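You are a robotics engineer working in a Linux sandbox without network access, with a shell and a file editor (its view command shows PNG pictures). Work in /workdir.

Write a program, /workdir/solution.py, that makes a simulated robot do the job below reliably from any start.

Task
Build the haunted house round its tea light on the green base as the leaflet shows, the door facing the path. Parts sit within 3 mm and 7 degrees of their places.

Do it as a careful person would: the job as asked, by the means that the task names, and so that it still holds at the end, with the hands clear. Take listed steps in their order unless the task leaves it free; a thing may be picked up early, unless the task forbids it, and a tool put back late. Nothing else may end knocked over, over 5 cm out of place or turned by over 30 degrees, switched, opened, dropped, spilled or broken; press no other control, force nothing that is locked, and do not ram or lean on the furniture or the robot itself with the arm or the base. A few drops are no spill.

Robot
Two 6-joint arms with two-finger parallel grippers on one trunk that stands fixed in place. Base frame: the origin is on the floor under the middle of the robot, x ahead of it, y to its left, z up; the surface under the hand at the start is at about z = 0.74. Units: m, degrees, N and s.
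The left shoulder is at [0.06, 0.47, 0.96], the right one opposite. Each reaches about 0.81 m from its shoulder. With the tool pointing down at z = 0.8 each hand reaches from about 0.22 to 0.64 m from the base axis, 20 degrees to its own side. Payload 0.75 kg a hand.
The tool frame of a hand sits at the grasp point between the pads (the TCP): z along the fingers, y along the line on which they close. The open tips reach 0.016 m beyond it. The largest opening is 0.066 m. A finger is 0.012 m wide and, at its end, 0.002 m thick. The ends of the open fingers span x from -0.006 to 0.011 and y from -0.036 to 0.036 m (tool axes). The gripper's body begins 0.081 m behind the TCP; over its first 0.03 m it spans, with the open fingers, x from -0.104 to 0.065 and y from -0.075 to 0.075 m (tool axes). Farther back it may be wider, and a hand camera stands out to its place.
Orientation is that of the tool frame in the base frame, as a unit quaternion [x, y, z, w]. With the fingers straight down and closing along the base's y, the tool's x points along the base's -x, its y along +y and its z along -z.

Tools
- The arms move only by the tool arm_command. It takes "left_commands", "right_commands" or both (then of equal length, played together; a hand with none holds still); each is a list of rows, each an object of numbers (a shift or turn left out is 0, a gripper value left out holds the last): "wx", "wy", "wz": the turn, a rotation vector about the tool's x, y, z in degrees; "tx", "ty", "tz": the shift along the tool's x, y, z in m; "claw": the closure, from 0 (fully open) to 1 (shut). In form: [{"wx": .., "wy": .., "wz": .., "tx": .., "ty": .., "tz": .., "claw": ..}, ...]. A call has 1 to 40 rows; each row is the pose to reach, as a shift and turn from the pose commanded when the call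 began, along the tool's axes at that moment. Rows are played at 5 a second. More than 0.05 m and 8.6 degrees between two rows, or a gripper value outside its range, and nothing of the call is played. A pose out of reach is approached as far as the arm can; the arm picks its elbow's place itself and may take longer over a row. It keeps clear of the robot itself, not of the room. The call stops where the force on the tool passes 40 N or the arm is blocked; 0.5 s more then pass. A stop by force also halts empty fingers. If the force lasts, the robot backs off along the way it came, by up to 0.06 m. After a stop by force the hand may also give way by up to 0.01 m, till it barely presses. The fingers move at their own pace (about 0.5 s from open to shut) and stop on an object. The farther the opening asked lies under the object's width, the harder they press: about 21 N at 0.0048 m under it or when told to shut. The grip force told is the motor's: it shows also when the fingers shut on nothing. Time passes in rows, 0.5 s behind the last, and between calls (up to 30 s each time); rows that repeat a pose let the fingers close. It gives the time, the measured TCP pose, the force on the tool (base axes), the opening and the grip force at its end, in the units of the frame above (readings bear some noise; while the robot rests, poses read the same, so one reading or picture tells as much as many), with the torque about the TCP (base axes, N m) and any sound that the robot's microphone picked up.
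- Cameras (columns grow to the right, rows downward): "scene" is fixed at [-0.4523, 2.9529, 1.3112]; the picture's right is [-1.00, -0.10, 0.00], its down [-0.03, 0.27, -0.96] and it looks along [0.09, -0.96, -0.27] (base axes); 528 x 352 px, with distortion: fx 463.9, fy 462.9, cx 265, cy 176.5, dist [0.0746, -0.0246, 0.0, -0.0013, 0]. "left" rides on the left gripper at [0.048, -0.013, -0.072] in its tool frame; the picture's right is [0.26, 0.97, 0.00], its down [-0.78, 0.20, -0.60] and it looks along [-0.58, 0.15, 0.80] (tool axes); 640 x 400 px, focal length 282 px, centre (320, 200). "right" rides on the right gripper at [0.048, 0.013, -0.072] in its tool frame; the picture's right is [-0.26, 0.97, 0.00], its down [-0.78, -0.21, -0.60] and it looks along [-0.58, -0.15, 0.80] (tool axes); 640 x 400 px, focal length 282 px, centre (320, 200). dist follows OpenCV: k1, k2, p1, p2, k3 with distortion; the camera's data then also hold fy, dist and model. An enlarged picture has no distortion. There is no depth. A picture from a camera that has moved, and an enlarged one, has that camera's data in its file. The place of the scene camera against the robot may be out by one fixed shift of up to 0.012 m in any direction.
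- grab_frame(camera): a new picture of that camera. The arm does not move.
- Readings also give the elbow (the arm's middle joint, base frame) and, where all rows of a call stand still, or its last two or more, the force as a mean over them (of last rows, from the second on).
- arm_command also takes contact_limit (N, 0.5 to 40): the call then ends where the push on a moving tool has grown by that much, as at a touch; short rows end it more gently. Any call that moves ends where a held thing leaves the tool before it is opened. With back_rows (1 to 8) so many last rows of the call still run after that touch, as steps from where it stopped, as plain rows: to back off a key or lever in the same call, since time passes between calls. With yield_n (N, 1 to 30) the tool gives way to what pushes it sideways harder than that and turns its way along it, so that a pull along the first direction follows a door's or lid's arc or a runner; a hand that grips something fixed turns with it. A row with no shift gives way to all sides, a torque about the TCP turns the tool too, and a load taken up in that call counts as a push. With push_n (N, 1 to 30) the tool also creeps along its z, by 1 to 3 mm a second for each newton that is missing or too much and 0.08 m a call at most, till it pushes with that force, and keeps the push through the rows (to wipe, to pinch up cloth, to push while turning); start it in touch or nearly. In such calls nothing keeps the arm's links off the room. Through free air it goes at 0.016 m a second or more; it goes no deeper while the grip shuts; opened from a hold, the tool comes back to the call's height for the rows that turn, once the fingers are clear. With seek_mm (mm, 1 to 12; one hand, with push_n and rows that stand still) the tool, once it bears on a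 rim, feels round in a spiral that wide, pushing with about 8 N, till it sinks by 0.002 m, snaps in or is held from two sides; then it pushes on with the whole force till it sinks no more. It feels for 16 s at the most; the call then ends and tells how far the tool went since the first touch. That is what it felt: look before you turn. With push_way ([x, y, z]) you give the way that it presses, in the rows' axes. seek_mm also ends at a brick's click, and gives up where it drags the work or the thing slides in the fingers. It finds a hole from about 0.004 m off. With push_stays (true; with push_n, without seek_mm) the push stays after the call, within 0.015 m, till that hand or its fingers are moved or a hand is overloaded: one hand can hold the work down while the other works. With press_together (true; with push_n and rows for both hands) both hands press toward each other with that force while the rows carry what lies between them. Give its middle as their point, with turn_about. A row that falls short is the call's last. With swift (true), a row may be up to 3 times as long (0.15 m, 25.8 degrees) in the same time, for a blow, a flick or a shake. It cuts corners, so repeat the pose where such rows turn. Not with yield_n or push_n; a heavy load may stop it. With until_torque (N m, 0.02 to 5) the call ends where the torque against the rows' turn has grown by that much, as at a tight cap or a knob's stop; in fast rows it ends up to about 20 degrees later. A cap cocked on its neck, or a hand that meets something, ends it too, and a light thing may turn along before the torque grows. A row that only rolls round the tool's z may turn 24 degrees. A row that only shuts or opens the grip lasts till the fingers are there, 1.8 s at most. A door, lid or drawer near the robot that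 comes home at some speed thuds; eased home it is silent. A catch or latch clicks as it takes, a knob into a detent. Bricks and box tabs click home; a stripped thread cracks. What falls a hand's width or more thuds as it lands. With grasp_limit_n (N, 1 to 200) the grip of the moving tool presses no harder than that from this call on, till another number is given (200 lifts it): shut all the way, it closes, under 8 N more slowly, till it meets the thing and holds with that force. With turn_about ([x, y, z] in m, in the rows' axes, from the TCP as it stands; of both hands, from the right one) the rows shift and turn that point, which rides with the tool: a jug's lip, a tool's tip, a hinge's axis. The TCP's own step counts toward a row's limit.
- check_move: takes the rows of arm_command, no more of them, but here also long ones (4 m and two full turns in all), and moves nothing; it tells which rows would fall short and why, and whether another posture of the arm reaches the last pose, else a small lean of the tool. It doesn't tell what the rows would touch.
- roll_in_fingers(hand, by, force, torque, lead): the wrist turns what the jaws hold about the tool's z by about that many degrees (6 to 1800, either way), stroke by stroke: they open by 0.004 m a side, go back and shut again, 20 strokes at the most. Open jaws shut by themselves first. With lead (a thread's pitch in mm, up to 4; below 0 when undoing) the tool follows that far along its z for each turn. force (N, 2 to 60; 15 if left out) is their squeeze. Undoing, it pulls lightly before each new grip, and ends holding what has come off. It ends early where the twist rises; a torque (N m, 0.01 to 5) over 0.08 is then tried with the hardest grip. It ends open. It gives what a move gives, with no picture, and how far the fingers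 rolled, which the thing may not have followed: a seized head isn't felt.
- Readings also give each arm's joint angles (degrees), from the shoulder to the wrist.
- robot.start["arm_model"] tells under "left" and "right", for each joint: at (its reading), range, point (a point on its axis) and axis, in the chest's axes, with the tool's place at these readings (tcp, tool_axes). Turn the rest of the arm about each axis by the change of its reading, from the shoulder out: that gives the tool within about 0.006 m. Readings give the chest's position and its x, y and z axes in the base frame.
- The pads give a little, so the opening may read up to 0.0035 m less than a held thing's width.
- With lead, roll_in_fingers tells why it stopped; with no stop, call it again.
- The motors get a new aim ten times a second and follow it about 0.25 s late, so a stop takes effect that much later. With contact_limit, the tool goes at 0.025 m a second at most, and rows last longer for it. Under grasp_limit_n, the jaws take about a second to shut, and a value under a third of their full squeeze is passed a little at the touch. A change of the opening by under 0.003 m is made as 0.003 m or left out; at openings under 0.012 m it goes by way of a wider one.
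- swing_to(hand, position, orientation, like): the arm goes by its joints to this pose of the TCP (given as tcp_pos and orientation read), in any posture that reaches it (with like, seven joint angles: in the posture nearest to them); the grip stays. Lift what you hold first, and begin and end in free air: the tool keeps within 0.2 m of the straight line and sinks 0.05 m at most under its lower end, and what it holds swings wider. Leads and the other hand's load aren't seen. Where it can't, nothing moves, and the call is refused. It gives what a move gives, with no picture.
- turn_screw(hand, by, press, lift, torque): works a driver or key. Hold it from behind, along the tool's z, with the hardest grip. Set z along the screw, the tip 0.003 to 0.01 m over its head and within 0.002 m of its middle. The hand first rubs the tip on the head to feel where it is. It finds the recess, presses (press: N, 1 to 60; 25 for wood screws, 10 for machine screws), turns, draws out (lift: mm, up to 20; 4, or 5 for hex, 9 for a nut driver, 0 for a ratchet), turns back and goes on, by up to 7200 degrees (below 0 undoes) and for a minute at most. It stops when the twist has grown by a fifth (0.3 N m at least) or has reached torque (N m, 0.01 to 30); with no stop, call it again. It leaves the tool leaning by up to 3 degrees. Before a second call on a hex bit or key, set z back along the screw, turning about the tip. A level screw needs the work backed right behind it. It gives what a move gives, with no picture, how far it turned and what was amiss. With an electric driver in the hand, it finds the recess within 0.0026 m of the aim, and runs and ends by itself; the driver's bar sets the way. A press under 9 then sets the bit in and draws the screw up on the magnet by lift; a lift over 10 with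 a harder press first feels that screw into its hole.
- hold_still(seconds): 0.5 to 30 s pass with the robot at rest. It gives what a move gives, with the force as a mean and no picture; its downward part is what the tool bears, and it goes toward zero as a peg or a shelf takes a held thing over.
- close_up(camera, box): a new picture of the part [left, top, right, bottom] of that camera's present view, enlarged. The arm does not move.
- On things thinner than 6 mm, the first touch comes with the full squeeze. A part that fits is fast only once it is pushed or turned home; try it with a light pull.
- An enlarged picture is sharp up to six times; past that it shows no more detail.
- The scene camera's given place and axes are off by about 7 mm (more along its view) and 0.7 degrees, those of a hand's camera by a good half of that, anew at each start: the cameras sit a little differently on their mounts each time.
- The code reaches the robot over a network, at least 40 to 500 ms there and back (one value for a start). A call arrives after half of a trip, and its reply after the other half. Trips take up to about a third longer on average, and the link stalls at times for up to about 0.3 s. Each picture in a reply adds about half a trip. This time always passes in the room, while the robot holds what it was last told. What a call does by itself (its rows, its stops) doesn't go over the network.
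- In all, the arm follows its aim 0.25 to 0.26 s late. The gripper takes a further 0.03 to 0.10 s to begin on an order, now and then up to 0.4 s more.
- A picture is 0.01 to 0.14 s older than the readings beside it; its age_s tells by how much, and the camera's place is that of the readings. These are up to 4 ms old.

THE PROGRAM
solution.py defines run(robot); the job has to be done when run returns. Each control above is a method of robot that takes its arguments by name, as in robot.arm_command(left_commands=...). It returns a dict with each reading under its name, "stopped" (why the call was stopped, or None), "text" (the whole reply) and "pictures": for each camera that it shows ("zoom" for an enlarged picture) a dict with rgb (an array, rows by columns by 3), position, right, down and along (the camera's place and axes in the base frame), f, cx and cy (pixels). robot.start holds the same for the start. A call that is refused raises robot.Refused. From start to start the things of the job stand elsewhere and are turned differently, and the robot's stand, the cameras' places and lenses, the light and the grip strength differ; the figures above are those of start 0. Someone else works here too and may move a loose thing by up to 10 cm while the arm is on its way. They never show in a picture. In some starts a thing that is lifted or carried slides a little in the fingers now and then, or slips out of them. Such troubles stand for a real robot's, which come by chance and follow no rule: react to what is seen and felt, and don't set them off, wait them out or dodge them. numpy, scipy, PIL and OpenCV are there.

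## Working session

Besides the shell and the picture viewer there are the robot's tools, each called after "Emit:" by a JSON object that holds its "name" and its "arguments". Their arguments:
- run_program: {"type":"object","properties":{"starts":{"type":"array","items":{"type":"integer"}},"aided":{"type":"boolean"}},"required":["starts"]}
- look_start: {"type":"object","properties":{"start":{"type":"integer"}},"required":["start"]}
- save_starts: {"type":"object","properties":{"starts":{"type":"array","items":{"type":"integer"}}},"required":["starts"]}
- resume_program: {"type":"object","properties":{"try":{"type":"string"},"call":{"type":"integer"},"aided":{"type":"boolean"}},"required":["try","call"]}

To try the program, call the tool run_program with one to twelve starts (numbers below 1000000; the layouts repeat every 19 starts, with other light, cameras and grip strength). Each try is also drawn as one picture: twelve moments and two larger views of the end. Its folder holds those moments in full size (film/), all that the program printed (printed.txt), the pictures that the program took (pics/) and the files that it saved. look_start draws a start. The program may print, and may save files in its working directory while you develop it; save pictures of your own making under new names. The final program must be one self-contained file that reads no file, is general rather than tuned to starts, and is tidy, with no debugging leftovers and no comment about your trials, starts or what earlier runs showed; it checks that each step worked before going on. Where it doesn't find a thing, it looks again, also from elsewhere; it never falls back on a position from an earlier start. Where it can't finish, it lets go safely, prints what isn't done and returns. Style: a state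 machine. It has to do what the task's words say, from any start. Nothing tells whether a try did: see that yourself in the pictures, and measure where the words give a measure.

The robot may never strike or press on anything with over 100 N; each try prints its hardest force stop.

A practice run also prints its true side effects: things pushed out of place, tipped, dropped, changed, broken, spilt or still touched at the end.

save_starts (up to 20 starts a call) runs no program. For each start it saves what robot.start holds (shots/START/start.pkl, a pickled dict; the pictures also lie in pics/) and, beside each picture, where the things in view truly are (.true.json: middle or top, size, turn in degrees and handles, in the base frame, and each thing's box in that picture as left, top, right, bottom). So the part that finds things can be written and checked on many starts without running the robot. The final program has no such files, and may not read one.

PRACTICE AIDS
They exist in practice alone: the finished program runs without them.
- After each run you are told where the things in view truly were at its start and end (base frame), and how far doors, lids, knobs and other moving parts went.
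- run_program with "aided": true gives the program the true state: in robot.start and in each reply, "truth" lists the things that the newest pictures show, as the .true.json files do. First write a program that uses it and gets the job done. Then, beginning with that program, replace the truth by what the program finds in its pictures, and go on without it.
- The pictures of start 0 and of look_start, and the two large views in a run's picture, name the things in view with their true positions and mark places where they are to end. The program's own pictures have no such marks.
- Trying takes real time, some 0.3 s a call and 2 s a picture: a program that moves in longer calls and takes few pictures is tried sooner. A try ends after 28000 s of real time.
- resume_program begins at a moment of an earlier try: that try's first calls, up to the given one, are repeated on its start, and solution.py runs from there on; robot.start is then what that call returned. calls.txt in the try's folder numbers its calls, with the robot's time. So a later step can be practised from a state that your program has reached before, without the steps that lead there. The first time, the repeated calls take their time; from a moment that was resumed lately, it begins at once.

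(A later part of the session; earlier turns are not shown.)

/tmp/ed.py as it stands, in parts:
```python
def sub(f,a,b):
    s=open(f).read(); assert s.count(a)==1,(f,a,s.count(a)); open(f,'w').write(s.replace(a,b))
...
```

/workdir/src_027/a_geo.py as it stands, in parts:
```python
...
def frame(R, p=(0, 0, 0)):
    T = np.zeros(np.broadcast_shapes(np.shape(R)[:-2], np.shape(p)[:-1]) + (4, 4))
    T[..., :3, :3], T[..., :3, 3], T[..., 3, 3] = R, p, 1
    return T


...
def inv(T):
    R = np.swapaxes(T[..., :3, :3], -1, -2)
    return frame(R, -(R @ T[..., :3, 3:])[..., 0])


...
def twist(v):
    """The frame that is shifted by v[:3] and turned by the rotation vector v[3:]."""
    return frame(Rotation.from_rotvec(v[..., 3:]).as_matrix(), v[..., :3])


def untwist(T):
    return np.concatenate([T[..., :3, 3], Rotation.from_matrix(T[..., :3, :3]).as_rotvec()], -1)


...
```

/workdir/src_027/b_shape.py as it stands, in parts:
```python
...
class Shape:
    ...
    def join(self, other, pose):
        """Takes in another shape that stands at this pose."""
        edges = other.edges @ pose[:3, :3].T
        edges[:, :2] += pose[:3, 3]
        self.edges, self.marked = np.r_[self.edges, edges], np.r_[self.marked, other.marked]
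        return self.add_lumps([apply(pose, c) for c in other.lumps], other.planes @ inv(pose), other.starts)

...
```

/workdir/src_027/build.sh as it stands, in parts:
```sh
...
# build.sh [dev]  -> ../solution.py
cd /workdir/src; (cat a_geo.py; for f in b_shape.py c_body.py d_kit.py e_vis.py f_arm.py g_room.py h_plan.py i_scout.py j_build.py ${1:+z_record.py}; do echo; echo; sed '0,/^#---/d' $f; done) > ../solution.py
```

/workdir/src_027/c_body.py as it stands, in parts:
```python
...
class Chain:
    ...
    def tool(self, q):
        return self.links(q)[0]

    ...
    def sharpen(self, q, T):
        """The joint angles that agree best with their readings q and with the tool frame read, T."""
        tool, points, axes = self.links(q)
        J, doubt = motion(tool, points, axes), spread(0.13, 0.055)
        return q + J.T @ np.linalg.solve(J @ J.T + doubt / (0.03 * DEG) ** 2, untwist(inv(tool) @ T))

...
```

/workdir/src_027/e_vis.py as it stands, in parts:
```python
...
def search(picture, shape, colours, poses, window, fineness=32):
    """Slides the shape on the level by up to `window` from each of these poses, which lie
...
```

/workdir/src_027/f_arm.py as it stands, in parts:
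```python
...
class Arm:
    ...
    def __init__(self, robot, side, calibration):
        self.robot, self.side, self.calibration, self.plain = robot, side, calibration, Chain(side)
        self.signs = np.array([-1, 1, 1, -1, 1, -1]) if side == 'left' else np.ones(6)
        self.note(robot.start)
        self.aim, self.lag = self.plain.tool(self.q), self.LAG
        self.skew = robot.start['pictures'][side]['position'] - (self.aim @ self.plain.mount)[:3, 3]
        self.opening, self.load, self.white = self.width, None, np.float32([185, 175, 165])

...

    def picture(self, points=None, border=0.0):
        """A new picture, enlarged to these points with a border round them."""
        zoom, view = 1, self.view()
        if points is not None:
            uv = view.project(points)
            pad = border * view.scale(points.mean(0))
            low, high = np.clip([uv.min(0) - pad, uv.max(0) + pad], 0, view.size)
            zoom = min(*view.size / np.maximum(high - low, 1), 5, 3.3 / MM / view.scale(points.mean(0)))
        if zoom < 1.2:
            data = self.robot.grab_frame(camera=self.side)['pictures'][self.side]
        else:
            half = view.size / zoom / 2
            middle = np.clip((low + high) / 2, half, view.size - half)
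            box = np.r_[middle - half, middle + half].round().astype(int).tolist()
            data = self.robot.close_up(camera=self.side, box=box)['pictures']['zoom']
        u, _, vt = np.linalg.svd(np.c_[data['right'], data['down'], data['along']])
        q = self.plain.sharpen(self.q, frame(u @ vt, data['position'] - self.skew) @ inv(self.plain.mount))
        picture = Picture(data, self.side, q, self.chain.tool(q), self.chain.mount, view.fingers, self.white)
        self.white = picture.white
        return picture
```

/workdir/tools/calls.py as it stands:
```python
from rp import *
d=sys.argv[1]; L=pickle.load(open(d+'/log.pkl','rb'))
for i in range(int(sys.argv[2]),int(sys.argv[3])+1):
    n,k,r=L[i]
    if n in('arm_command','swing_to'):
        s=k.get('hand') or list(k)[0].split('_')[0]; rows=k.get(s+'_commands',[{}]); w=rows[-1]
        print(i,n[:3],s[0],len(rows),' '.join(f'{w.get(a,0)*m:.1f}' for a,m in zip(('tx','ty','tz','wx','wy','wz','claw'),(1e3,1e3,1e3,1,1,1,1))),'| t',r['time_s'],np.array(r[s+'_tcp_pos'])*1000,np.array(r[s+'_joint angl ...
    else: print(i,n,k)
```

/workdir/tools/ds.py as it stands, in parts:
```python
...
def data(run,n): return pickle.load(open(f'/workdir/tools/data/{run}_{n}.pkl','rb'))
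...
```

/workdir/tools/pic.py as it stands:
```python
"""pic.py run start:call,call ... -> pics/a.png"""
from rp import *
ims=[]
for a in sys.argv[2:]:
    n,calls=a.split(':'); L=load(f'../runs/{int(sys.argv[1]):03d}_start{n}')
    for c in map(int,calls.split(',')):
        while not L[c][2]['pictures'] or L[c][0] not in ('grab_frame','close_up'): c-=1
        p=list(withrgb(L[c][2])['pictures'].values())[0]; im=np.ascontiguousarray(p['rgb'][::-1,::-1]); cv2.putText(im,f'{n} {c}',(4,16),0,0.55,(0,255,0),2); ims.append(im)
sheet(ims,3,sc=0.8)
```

```bash
cd /workdir/src; export OMP_NUM_THREADS=1; cat > /tmp/e2.py <<'E'
exec(open('/tmp/ed.py').read())
sub('f_arm.py','''        self.skew = robot.start['pictures'][side]['position'] - (self.aim @ self.plain.mount)[:3, 3]
''','''        self.skews = np.zeros((0, 8))
''')
sub('f_arm.py','''        u, _, vt = np.linalg.svd(np.c_[data['right'], data['down'], data['along']])
        q = self.plain.sharpen(self.q, frame(u @ vt, data['position'] - self.skew) @ inv(self.plain.mount))
''','''        q = self.posture_in(data)
''')
sub('f_arm.py','''    def picture(self, points=None, border=0.0):
''','''    def posture_in(self, data):
        """The posture in which a picture was taken, to which the arm may have crept. The camera's pose
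        is given with steady offsets, on the tool and in the room, which are learnt and taken off."""
        u, _, vt = np.linalg.svd(np.c_[data['right'], data['down'], data['along']])
        read = self.plain.tool(self.q) @ self.plain.mount
        skew = untwist(inv(read) @ frame(u @ vt, data['position'])).reshape(2, 3).T
        self.skews = np.r_[self.skews, np.c_[np.eye(3), read[:3, :3].T, skew]]
        steady = self.skews[-3:, :6] @ np.linalg.lstsq(self.skews[:, :6], self.skews[:, 6:], rcond=0.01)[0]
        return self.plain.sharpen(self.q, read @ twist((skew - steady).T.ravel()) @ inv(self.plain.mount))

    def picture(self, points=None, border=0.0):
''')
E
python3 /tmp/e2.py; grep -n "def twist" -A14 a_geo.py; cd ..; awk '/approach.*roof/{p=1} p' runs/027_start111/trace.txt | cut -c1-330 | head -90
```

```text
77:def twist(v):
78-    """The frame that is shifted by v[:3] and turned by the rotation vector v[3:]."""
79-    return frame(Rotation.from_rotvec(v[..., 3:]).as_matrix(), v[..., :3])
80-
81-
82-def untwist(T):
83-    return np.concatenate([T[..., :3, 3], Rotation.from_matrix(T[..., :3, :3]).as_rotvec()], -1)
84-
85-
86-def adjoint(T):
87-    """Turns a twist in T's own frame into one in the frame that T is given in."""
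88-    R = T[:3, :3]
89-    return np.block([[R, np.cross(T[:3, 3], R.T).T], [np.zeros((3, 3)), R]])
90-
91-
 399 == approach t=712 cpu=95 roof left cost 0.00 tilt 0 w 20+11 at [467.1 335.8 739.8] 88 to [324.8 149.5 863.7]
 401    fit roof: s0.92 n335 d[0.3 0.7 0.3][-0.1 -0.5 0.0]
 401    refit roof True [466.4 336.2 740.1] 88.1 lean 0.3
 401 == grasp t=718 cpu=96
 405    homed [-0.25 0.72 0.60] in 0
 408    homed [0.49 0.45 -0.01] in 3
 409 == carry t=728 cpu=96 width 18.8
 411 == aim t=735 cpu=97 width 18.8
 413    fit roof: s0.90 n334 d[-0.3 -0.3 0.3][-0.4 0.0 -0.0]
 413    fit upper storey: s0.97 n335 d[0.7 -0.7 0.5][0.2 0.1 -0.2]
 413 == insert t=735 cpu=97
 421    lower e6 left 0.4 n7 [-0.6 0.7 10.0]1.2 [-0.1 -0.4 5.5]0.7 [-0.3 0.5 1.7]0.2 [0.3 -0.5 1.2]1.1 [0.2 -0.4 -0.8]-0.8 [0.1 -0.3 -2.3]0.0 [0.4 -0.7 -5.6]0.7
 421 == release t=744 cpu=97
 424 == check t=749 cpu=97
 426    fit upper storey: s0.96 n316 d[-0.3 -0.5 0.1][0.0 0.1 0.4]
 426    fit upper storey: s0.97 n319 d[-0.0 0.0 0.1][-0.1 -0.1 -0.0]
 426    fit roof: s0.94 n425 d[-0.3 0.4 0.2][0.1 -0.1 -0.1]
 426    gauge 11
 426 == choose t=749 cpu=97
 426 == approach t=749 cpu=98 chimney right cost 0.36 tilt 50 w 15+11 at [372.7 -211.7 740.0] 38 to [339.1 171.9 890.2]
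 429    fit chimney: s0.84 n90 d[-0.5 -0.3 0.5][0.1 0.2 -1.9]
 429    refit chimney True [372.4 -212.3 740.5] 36.0 lean 0.4
 429 == grasp t=759 cpu=99
 433    homed [0.50 0.83 0.88] in 0
 435    homed [0.34 0.24 1.10] in 2
 436 == carry t=769 cpu=99 width 13.9
 438 == aim t=780 cpu=99 width 13.9
 440    fit chimney: s0.94 n137 d[0.5 0.1 0.4][-0.3 -0.4 1.3]
 440    fit roof: s0.87 n334 d[-0.9 0.2 -0.1][-0.2 -0.2 -0.2]
 440 == insert t=780 cpu=100
 451    lower e10 left 0.7 n10 [0.0 -0.1 5.7]2.4 [0.1 -0.4 3.5]1.8 [-0.2 -0.6 2.1]-0.1 [-0.2 -0.8 -0.3]0.2 [0.3 0.2 -0.6]-0.3 [0.5 0.3 -0.5]1.2 [0.9 0.6 -1.3]1.2 [0.0 -0.0 -2.6]-0.5 [-0.0 0.2 -7.0]1.2 [0.4 0.8 -9.3]-0.1
 451 == release t=792 cpu=100
 454 == check t=797 cpu=100
 456    fit roof: s0.90 n379 d[1.3 -0.5 -0.5][0.0 -0.3 -0.2]
 456    fit roof: s0.90 n385 d[0.0 -0.1 -0.3][0.0 -0.1 0.0]
 456    fit chimney: s0.87 n145 d[0.5 -0.4 -0.0][0.0 0.4 0.2]
 456    gauge 11
 456 == choose t=797 cpu=100
 456 == approach t=797 cpu=100 chimney left cost 1.01 tilt 40 w 21+11 at [602.9 7.6 740.0] 88 to [313.6 126.9 889.5]
 456    no way left [-3 18 55 -48 109 -142] [-38 60 45 -13 33 -164]
 460    fit chimney: s0.84 n78 d[-0.5 0.5 -0.3][-0.0 0.0 -0.1]
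 460    refit chimney True [602.4 7.1 739.7] 87.4 lean 0.5
 460 == grasp t=812 cpu=100
 463    homed [-1.79 0.79 -2.79] in 0
 465    homed [0.02 0.40 -0.52] in 2
 466 == carry t=820 cpu=100 width 19.8
 470 == aim t=842 cpu=101 width 13.9
 472    fit chimney: s0.32 n139 d[1.4 -0.3 -0.9][1.3 -0.4 -0.9]
 472    fit roof: s0.95 n352 d[-0.9 0.6 0.4][-0.0 0.3 0.0]
 472    slid s0.46 n149 d[-2.3 0.3 1.0][0.1 2.3 -0.4]
 472    fit chimney: s0.45 n151 d[-0.1 0.1 -0.2][0.3 -0.0 -0.7]
 472    fit roof: s0.94 n356 d[-0.9 0.6 0.5][-0.0 0.3 0.0]
 475    fit chimney: s0.29 n143 d[0.4 -0.1 0.2][-0.3 -0.7 -0.6]
 475    fit roof: s0.93 n402 d[-0.2 -0.1 0.1][-0.2 -0.1 -0.0]
 475    slid s0.45 n49 d[-0.9 0.1 0.4][-2.8 -1.7 -0.2]
 475    fit chimney: s0.42 n49 d[-0.0 -0.1 0.0][-0.5 -0.2 -0.3]
 475    fit roof: s0.94 n386 d[-0.3 -0.1 0.3][-0.2 -0.1 -0.1]
 478    fit chimney: s0.37 n50 d[-0.7 0.5 -0.9][-2.3 -1.7 0.5]
 478    fit roof: s0.93 n369 d[-0.1 0.2 0.2][0.5 0.0 0.1]
 478    slid s0.54 n80 d[-1.9 2.5 -1.1][0.5 -3.0 -0.1]
 478    fit chimney: s0.54 n81 d[-0.9 1.3 -0.2][1.4 0.1 -0.0]
 478    fit roof: s0.94 n363 d[-0.1 0.1 0.2][0.6 0.1 0.1]
 479 == insert t=862 cpu=112
 485    lower e10 left 29.1 n4 [-0.6 0.3 19.1]2.7 [-0.6 0.0 19.1]2.2 [-0.6 -0.0 19.1]2.9 [-0.5 -0.1 19.1]1.4
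 486 SETBACK the chimney did not go in
 486 == carry t=882 cpu=112 width 13.9
 486 SETBACK there is no place for the chimney
 486 == recover t=882 cpu=114
 489 == choose t=888 cpu=114
 489 == carry t=888 cpu=114 width 13.9
 489 SETBACK there is no place for the chimney
 489 == recover t=888 cpu=115
 492 == choose t=894 cpu=115
 492 == carry t=894 cpu=115 width 13.9
 492 SETBACK there is no place for the chimney
 492 == recover t=894 cpu=117
 495 == choose t=901 cpu=117
 495 == carry t=901 cpu=117 width 13.9
 495 SETBACK there is no place for the chimney
 495 == recover t=901 cpu=117
 498 == choose t=906 cpu=118
 498 == carry t=906 cpu=118 width 13.9
 498 SETBACK there is no place for the chimney
 498 == recover t=906 cpu=119
 500 SETBACK the arm fell short
 500 == recover t=911 cpu=119
 503 == choose t=915 cpu=119
 503 == carry t=915 cpu=119 width 13.9
 503 SETBACK there is no place for the chimney
 503 == recover t=915 cpu=120
```

```bash
cd /workdir; export OMP_NUM_THREADS=1; for f in runs/02[4-7]_*/trace.txt; do grep -A16 "approach.*chimney.* w 21" $f | grep "approach\|carry\|== aim\|SETBACK" | cut -c1-130 | sed "s|^|${f:5:12} |"; done; echo; echo "width changes between carry and aim:"; python3 - <<'E'
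import glob,re
for f in sorted(glob.glob('/workdir/runs/02[4-7]_*/trace.txt')):
    w=None;ap=''
    for l in open(f):
        if '== approach' in l: ap=' '.join(l.split()[5:16])
        m=re.search(r'== (carry|aim).*width ([\d.]+)',l)
        if m:
            x=float(m[2])
            if m[1]=='aim' and w and abs(x-w)>0.8: print(f[14:26],l.split()[0],w,x,ap)
            w=x
E
```

```text
026_start73/  542 == approach t=825 cpu=115 chimney left cost 1.04 tilt 40 w 21+11 at [605.1 6.6 739.5] 88 to [309.9 127.7 889.5]
026_start73/  554 == carry t=849 cpu=115 width 19.7
026_start73/  558 == aim t=870 cpu=116 width 13.9
027_start111  456 == approach t=797 cpu=100 chimney left cost 1.01 tilt 40 w 21+11 at [602.9 7.6 740.0] 88 to [313.6 126.9 889.5]
027_start111  466 == carry t=820 cpu=100 width 19.8
027_start111  470 == aim t=842 cpu=101 width 13.9

width changes between carry and aim:
026_start69/ 840 9.9 6.7 bat right cost 3.25 tilt 30 w 14+11 at [220.2 -38.8
026_start73/ 558 19.7 13.9 chimney left cost 1.04 tilt 40 w 21+11 at [605.1 6.6
026_start80/ 500 21.6 18.9 roof left cost 0.04 tilt 20 w 20+11 at [325.5 446.5
026_start87/ 590 20.5 18.9 roof left cost 0.11 tilt 30 w 20+11 at [293.7 385.7
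027_start100 445 19.7 18.9 roof left cost 0.09 tilt 30 w 20+11 at [368.0 313.6
027_start100 690 19.3 6.9 gravestone right cost 0.60 tilt 20 w 8+11 at [375.8 -219.5
027_start106 437 19.6 18.7 roof left cost 0.11 tilt 30 w 20+11 at [293.0 385.6
027_start111 470 19.8 13.9 chimney left cost 1.01 tilt 40 w 21+11 at [602.9 7.6
```

```bash
cd /workdir/tools; python3 pic.py 27 111:471,472,474,475,477,478; sed -n '/^ 486/,$p' ../runs/027_start111/trace.txt | tail -12 | cut -c1-250; python3 calls.py ../runs/027_start111 478 501 | cut -c1-220
```

```text
 525 SETBACK there is no place for the chimney
 525 == recover t=959 cpu=135
 527 == give_up t=962 cpu=135
 527 == carry t=962 cpu=135 width 13.9
 527 SETBACK there is no place for the chimney
 527 == recover t=962 cpu=136
 528 == give_up t=964 cpu=136
 528 == carry t=964 cpu=136 width 13.9
 528 SETBACK there is no place for the chimney
 528 == let_go t=964 cpu=136
 529    lower einf left 689.9 n1 [nan nan -inf]5.3
 531 == report t=972 cpu=136
478 close_up {'camera': 'right', 'box': [265, 67, 393, 147]}
479 arm r 11 -64.5 103.1 103.2 11.7 -8.1 49.6 0.0 | t 861.5 [ 292.7 -141.3 1075.1] [  44.1  -17.9  120.7   39.9   35.4 -122.6] F [3.1 2.6 0.7] w 0.066 0.1  
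480 arm l 40 5.9 -29.2 49.0 15.9 51.6 2.9 0.0 | t 870.2 [329.9 157.4 930.3] [ 77.2  36.2 105.  -78.5  98.1 -44.7] F [ 0.8 -0.4  1.2] w 0.0139 29.1  
481 arm l 19 -8.6 14.3 -25.2 -7.0 20.0 -6.9 0.0 | t 874.4 [312.5 136.5 924. ] [ 79.4  46.5 105.5 -92.7 110.5 -31.6] F [0.5 3.  2.1] w 0.0139 28.9  
482 arm l 2 -3.3 0.0 0.0 0.0 0.0 0.0 0.0 | t 875.5 [312.5 136.3 924. ] [ 79.4  46.5 105.5 -92.7 110.5 -31.6] F [0.2 3.2 2.7] w 0.0139 28.9  
483 arm l 2 -9.3 -0.1 -3.0 0.0 0.0 0.0 0.0 | t 876.4 [312.5 136.1 924.1] [ 79.4  46.6 105.4 -92.7 110.5 -31.6] F [-0.3  2.6  2.2] w 0.0139 29.1  
484 arm l 3 -9.5 -0.0 -3.7 0.0 0.0 0.0 0.0 | t 877.3 [312.5 136.  924.1] [ 79.4  46.6 105.4 -92.7 110.5 -31.6] F [-0.9  2.3  2.9] w 0.0139 29.4  
485 arm l 3 -10.4 -0.5 -3.6 0.0 0.0 0.0 0.0 | t 878.2 [312.6 136.  924.1] [ 79.4  46.6 105.4 -92.8 110.5 -31.6] F [0.1 1.9 1.4] w 0.0139 29.0  
486 arm l 16 171.3 -2.2 61.6 -0.5 -0.9 -2.2 0.0 | t 882.1 [ 314.1  131.2 1092.1] [  79.4   22.   106.7 -100.9  106.7  -55.8] F [-0.3  0.4 -2.9] w 0.0139 28.9  
487 arm l 7 56.6 -0.1 19.3 0.0 -0.2 -0.2 0.0 | t 885.5 [ 314.9  130.  1152. ] [  79.5   15.9  102.5 -103.2  104.3  -65.9] F [-1.3  0.  -3.2] w 0.0139 28.8  
488 arm r 5 -8.0 -20.7 -18.5 0.6 -0.0 -0.7 0.0 | t 887.2 [ 291.8 -144.3 1099.7] [  43.9  -19.6  117.6   36.3   38.6 -118.6] F [ 0.   1.2 -2.2] w 0.066 0.0  
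489 arm r 1 0.0 0.0 0.0 0.0 0.0 0.0 0.0 | t 888.1 [ 291.8 -144.2 1100.2] [  43.9  -19.7  117.6   36.3   38.6 -118.6] F [ 0.6  0.7 -1.5] w 0.066 0.2  
490 arm l 8 57.2 -0.5 19.6 0.0 -0.4 -0.3 0.0 | t 891.8 [ 316.1  127.4 1211.8] [  79.5   11.8   95.8 -105.2  101.3  -76.2] F [-1.3  0.1 -1.9] w 0.0139 28.9  
491 arm r 5 -7.0 -16.7 -17.9 0.6 0.1 -0.6 0.0 | t 893.5 [ 290.3 -146.7 1125.1] [  43.9  -21.   114.2   33.2   41.8 -114.9] F [ 1.1  1.3 -1.6] w 0.066 0.1  
492 arm r 1 0.0 0.0 0.0 0.0 0.0 0.0 0.0 | t 894.4 [ 290.3 -146.7 1125.5] [  43.9  -21.   114.2   33.2   41.8 -114.9] F [ 0.6  0.8 -1.9] w 0.066 0.2  
493 arm l 8 57.2 1.1 19.0 -0.2 -0.4 -0.4 0.0 | t 898.1 [ 317.6  126.2 1271. ] [  79.3    9.4   87.2 -106.6   97.8  -86.4] F [-0.7  0.1 -2.3] w 0.0139 29.1  
494 arm r 5 -3.9 -14.4 -12.0 -0.1 0.3 -0.1 0.0 | t 899.8 [ 290.4 -148.2 1144.4] [  44.1  -21.2  110.5   29.9   45.1 -111. ] F [ 0.9  0.6 -2.5] w 0.066 0.0  
495 arm r 1 0.0 0.0 0.0 0.0 0.0 0.0 0.0 | t 900.6 [ 290.4 -148.1 1144.9] [  44.2  -21.2  110.4   29.9   45.1 -111. ] F [ 0.5  0.4 -2.2] w 0.066 0.2  
496 arm l 7 56.7 0.3 18.6 -0.4 -0.3 -0.4 0.0 | t 903.6 [ 318.   128.1 1334.1] [  79.4    9.    75.3 -107.3   94.2  -97.7] F [-0.2  1.9 -2.3] w 0.0139 29.1  
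497 arm r 6 0.1 -11.0 -5.1 -1.3 0.7 0.5 0.0 | t 905.5 [ 290.5 -149.4 1163.9] [  44.1  -21.3  106.8   28.    48.2 -108.5] F [-1.3 -1.2 -2. ] w 0.066 0.0  
498 arm r 1 0.0 0.0 0.0 0.0 0.0 0.0 0.0 | t 906.4 [ 290.5 -149.3 1164.3] [  44.1  -21.3  106.8   28.    48.2 -108.5] F [-2.1 -0.4 -2.2] w 0.066 0.0  
499 arm l 7 47.5 10.9 14.2 -0.5 -0.3 1.4 0.0 | t 909.9 [ 318.2  126.4 1394.8] [  79.4   12.2   58.9 -107.5   90.1 -110. ] F [ 0.6  4.  -1.7] w 0.0139 29.0  
500 swi l 1 0.0 0.0 0.0 0.0 0.0 0.0 0.0 | t 910.7 [ 318.4  126.1 1394.4] [  79.4   12.2   58.9 -107.3   90.1 -110. ] F [-0.3 -2.1  0.7] w 0.0139 28.9  
501 arm l 5 15.6 8.1 3.5 -0.6 0.4 0.7 0.0 | t 912.4 [ 318.7  125.6 1414.1] [  79.4   13.9   52.4 -107.2   88.3 -114.1] F [-0.4  4.5 -4.8] w 0.0139 29.5  
```

View /workdir/pics/a.png

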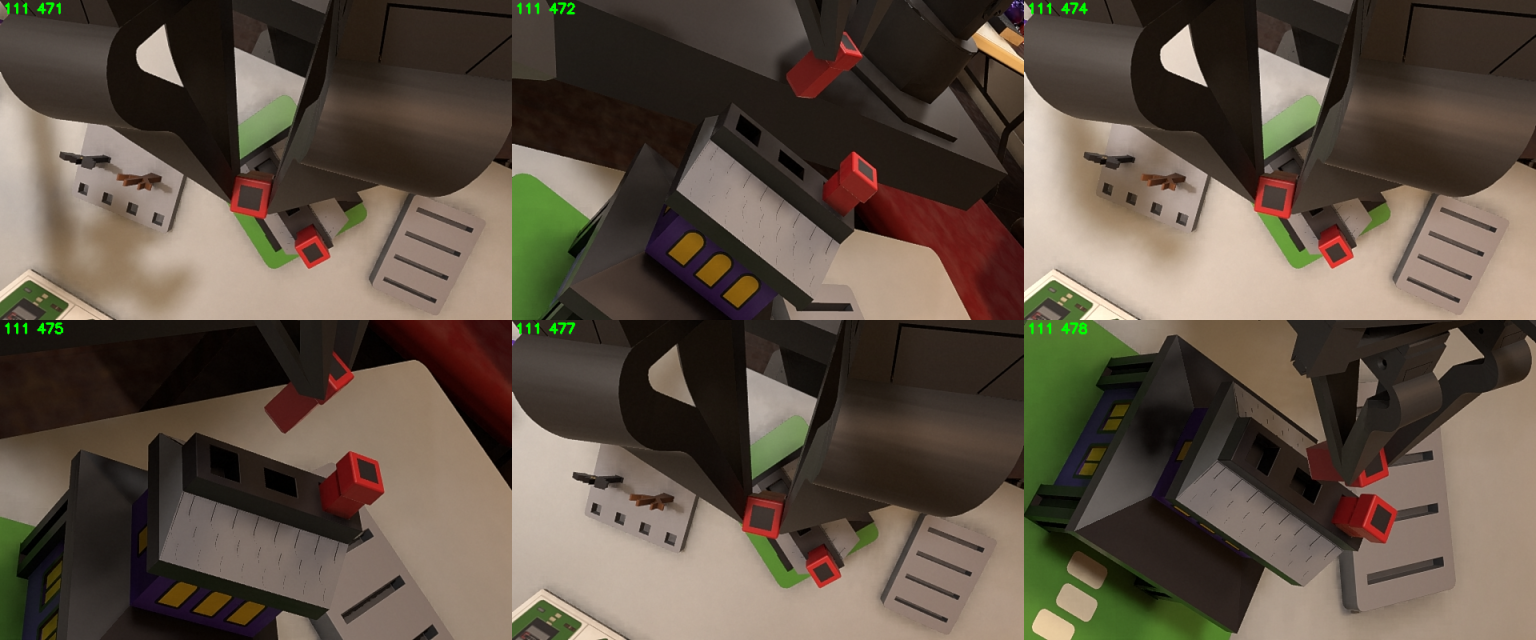

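```bash
cd /workdir; python3 - <<'E'
import glob,re
for f in sorted(glob.glob('/workdir/runs/02[5-7]_*/trace.txt')):
    L=open(f).read().split('\n')
    for i,l in enumerate(L):
        if '== aim' in l:
            j=next(k for k in range(i+1,len(L)) if '==' in L[k] or not L[k])
            seg=[x for x in L[i+1:j] if ' fit ' in x]
            calls=sorted({x.split()[0] for x in seg})
            if len(calls)>1:
                kind=seg[0].split('fit ')[1].split(':')[0]
                last=[[x for x in seg if x.split()[0]==c and 'fit '+kind+':' in x][-1].split(': ')[1].split(' d')[0] for c in calls]
                low=next((x for x in L[j:j+4] if 'lower' in x),'')
                print(f[14:26],l.split()[0],kind,last,L[j].split()[2] if L[j] else '',' '.join(low.split()[2:5]))
E
echo; for n in 100 102 103 105 106 108 109 110; do grep -B1 SETBACK runs/027_start$n/trace.txt | grep -v "^--" | cut -c1-330 | sed "s/^/$n /"; done
```

```text
025_start58/ 473 roof ['s0.65 n491', 's0.87 n405'] insert e6 left 1.6
025_start64/ 952 tree ['s0.58 n397', 's0.86 n370'] insert e0 left 1.7
025_start66/ 324 window wall ['s0.59 n236', 's0.58 n234', 's0.68 n201'] insert e66 left -0.3
026_start69/ 840 bat ['s0.36 n265', 's0.78 n292'] insert e10 left 7.3
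026_start69/ 924 gravestone ['s0.85 n83', 's0.91 n106', 's0.80 n107'] insert e10 left 6.6
026_start73/ 558 chimney ['s0.41 n139', 's0.27 n118', 's0.47 n81'] insert e10 left 6.8
026_start74/ 431 door wall ['s0.57 n190', 's0.43 n204', 's0.71 n124'] insert e66 left 60.3
026_start77/ 479 upper storey ['s0.94 n504', 's0.94 n418'] insert e6 left 0.5
027_start100 283 window wall ['s0.63 n229', 's0.96 n198'] insert e66 left 0.7
027_start101 274 window wall ['s0.58 n232', 's0.89 n211'] insert e66 left -0.4
027_start103 567 gravestone ['s0.88 n118', 's0.86 n123'] insert e10 left 7.3
027_start104 70 chimney ['s0.53 n101', 's0.57 n108', 's0.61 n94'] insert e0 left -0.7
027_start104 144 post ['s0.58 n245', 's0.60 n200', 's0.56 n267'] insert e10 left 10.5
027_start104 353 post ['s0.52 n253', 's0.55 n322', 's0.54 n336'] insert e0 left 0.6
027_start108 531 bat ['s0.74 n171', 's0.83 n201'] insert e10 left 5.6
027_start111 470 chimney ['s0.45 n151', 's0.42 n49', 's0.54 n81'] insert e10 left 29.1

100  142 STOPPED stopped in row 6 (right hand): the held thing left the tool; the commanded pose is now the measured one
100  143 SETBACK stopped in row 6 (right hand): the held thing left the tool; the commanded pose is now the measured one
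100  568    gauge 01
100  568 SETBACK the bat does not sit well
100  657    lower e10 left 7.7 n15 [-0.2 -0.6 5.2]1.6 [0.7 0.4 3.6]0.9 [1.7 1.1 2.4]1.9 [0.9 0.4 1.8]-0.2 [0.6 0.3 1.6]-0.7 [0.7 0.2 1.6]0.8 [0.6 0.2 1.5]1.3 [1.7 0.9 0.3]0.9 [0.4 0.0 0.3]0.0 [0.2 -0.1 0.2]0.2 [0.2 -0.1 0.1]1.9 [1.9 1.2 -1.6]2.4 [1.7 1.1 -1.8]-0.8 [1.8 0.9 -2.1]2.7 [2.1 1.1 -2.3]12.4
100  658 SETBACK the gravestone did not go in
100  673    lower e10 left 9.2 n10 [-0.1 -0.5 4.4]-0.3 [0.8 0.5 3.5]1.0 [0.3 0.3 2.7]0.8 [-0.3 0.0 1.4]1.3 [-0.3 -0.1 1.2]0.8 [0.1 0.2 1.0]0.9 [-0.0 0.1 -0.6]3.2 [0.0 0.1 -0.6]3.3 [1.3 1.6 -0.7]3.3 [1.6 1.8 -0.8]7.7
100  674 SETBACK the gravestone did not go in
100  687    fit gravestone: s0.93 n147 d[-0.0 0.1 0.3][0.0 0.1 0.2]
100  687 SETBACK the gravestone has turned in the hand
102   63    homed [2.60 -2.00 4.14] in 2
102   64 SETBACK the base was not gripped well
103  564    lower e10 left 7.6 n15 [-0.2 -2.3 7.9]0.4 [0.5 0.1 3.9]-0.2 [0.5 0.4 2.4]1.1 [0.4 0.2 2.1]-0.3 [0.5 1.0 1.1]0.6 [0.4 0.9 0.9]0.4 [0.1 -1.2 0.4]0.4 [0.2 -1.0 0.3]0.8 [0.3 -0.0 0.3]0.2 [0.7 1.6 -0.9]2.2 [0.5 0.5 -1.5]0.9 [0.4 -0.1 -1.7]0.2 [0.1 -0.2 -2.1]2.3 [0.9 1.1 -2.1]4.7 [3.0 5.7 -2.4]15.1
103  565 SETBACK the gravestone did not go in
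103  583    lower e10 left 7.3 n10 [0.3 -0.3 7.8]1.4 [-0.2 -2.0 2.4]1.3 [0.7 0.4 2.2]1.0 [0.3 1.3 1.9]-0.2 [0.1 0.3 1.8]0.9 [0.1 0.6 1.8]0.6 [-0.3 -0.5 -1.8]1.5 [0.0 0.2 -2.6]1.7 [-0.3 0.9 -2.7]7.8 [2.8 5.3 -2.7]17.9
103  584 SETBACK the gravestone did not go in
105  153 == carry t=375 cpu=85 width 15.2
105  156 SETBACK the arm fell short
105  478    lower e10 left 11.4 n14 [0.5 -1.1 7.4]-0.2 [0.3 -1.0 2.7]0.5 [0.2 -0.1 2.2]0.0 [0.5 0.3 1.8]1.0 [0.3 0.1 1.2]-0.3 [0.0 -0.7 0.8]-0.5 [0.5 -0.5 0.9]0.7 [0.3 1.4 1.2]1.6 [-1.0 0.6 0.9]-0.8 [-0.9 0.7 0.9]-0.8 [-0.7 0.8 1.0]-0.7 [0.7 1.5 1.4]1.7 [0.0 0.4 1.3]0.0 [0.4 1.2 1.4]1.4
105  479 SETBACK the chimney did not go in
106  109    lower e10 left 9.3 n9 [-1.5 -1.0 4.0]1.7 [-0.9 -1.0 0.8]1.5 [-0.3 -0.4 0.8]0.7 [0.8 0.8 -0.1]1.4 [0.0 -0.1 -0.6]0.1 [-0.2 -0.5 -0.7]0.3 [0.4 1.2 -0.6]0.8 [1.2 1.7 -0.6]3.1 [1.6 2.2 -0.7]8.1
106  110 SETBACK the post did not go in
106  126    lower e10 left 8.5 n11 [-1.2 0.3 4.8]0.8 [1.0 -0.4 3.1]1.0 [2.0 -0.2 2.3]1.3 [-0.8 -0.3 0.5]1.0 [-0.4 -0.5 -0.0]0.5 [-0.2 0.0 -1.3]1.0 [0.5 1.1 -1.2]1.9 [-0.0 0.2 -1.7]0.5 [0.4 1.4 -1.3]3.3 [0.8 1.4 -1.3]4.1 [0.8 1.9 -1.5]5.5
106  127 SETBACK the post did not go in
108  204    lower e10 left 8.5 n14 [-0.1 -1.1 4.6]0.8 [0.6 -0.1 2.6]0.6 [0.5 0.2 2.2]1.2 [0.6 0.1 0.8]2.5 [0.7 -0.2 0.5]1.0 [1.0 0.8 -0.0]1.5 [0.9 0.3 -0.4]0.7 [0.5 -0.4 -0.7]0.6 [0.8 0.6 -0.3]2.3 [1.0 0.4 -0.6]0.1 [1.0 0.5 -0.7]5.3 [1.1 1.1 -1.0]7.0 [1.2 1.5 -1.1]8.4 [1.4 2.5 -1.5]10.6
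108  205 SETBACK the post did not go in
108  548    fit roof: s0.84 n292 d[0.5 -0.0 -0.6][-0.0 -0.1 0.0]
108  549 SETBACK the bat did not go in
109  208    lower e10 left 9.4 n10 [-1.2 0.7 7.7]1.0 [0.4 -0.4 5.7]0.7 [-0.7 0.6 2.2]0.3 [1.7 -1.0 2.2]1.2 [0.5 0.1 2.0]-0.8 [-0.3 0.4 2.1]-0.9 [-0.2 0.1 0.1]1.9 [0.3 -0.4 -0.8]2.6 [0.4 -0.5 -0.7]4.0 [1.9 -1.5 -0.6]6.4
109  209 SETBACK the post did not go in
110  472    lower e10 left 11.7 n6 [-0.7 -0.4 6.4]-0.3 [-0.5 0.6 3.5]0.2 [-0.1 0.4 3.0]1.6 [-0.1 0.4 2.9]0.4 [0.2 0.2 2.6]1.1 [0.6 0.0 1.7]7.7
110  473 SETBACK the chimney did not go in
```

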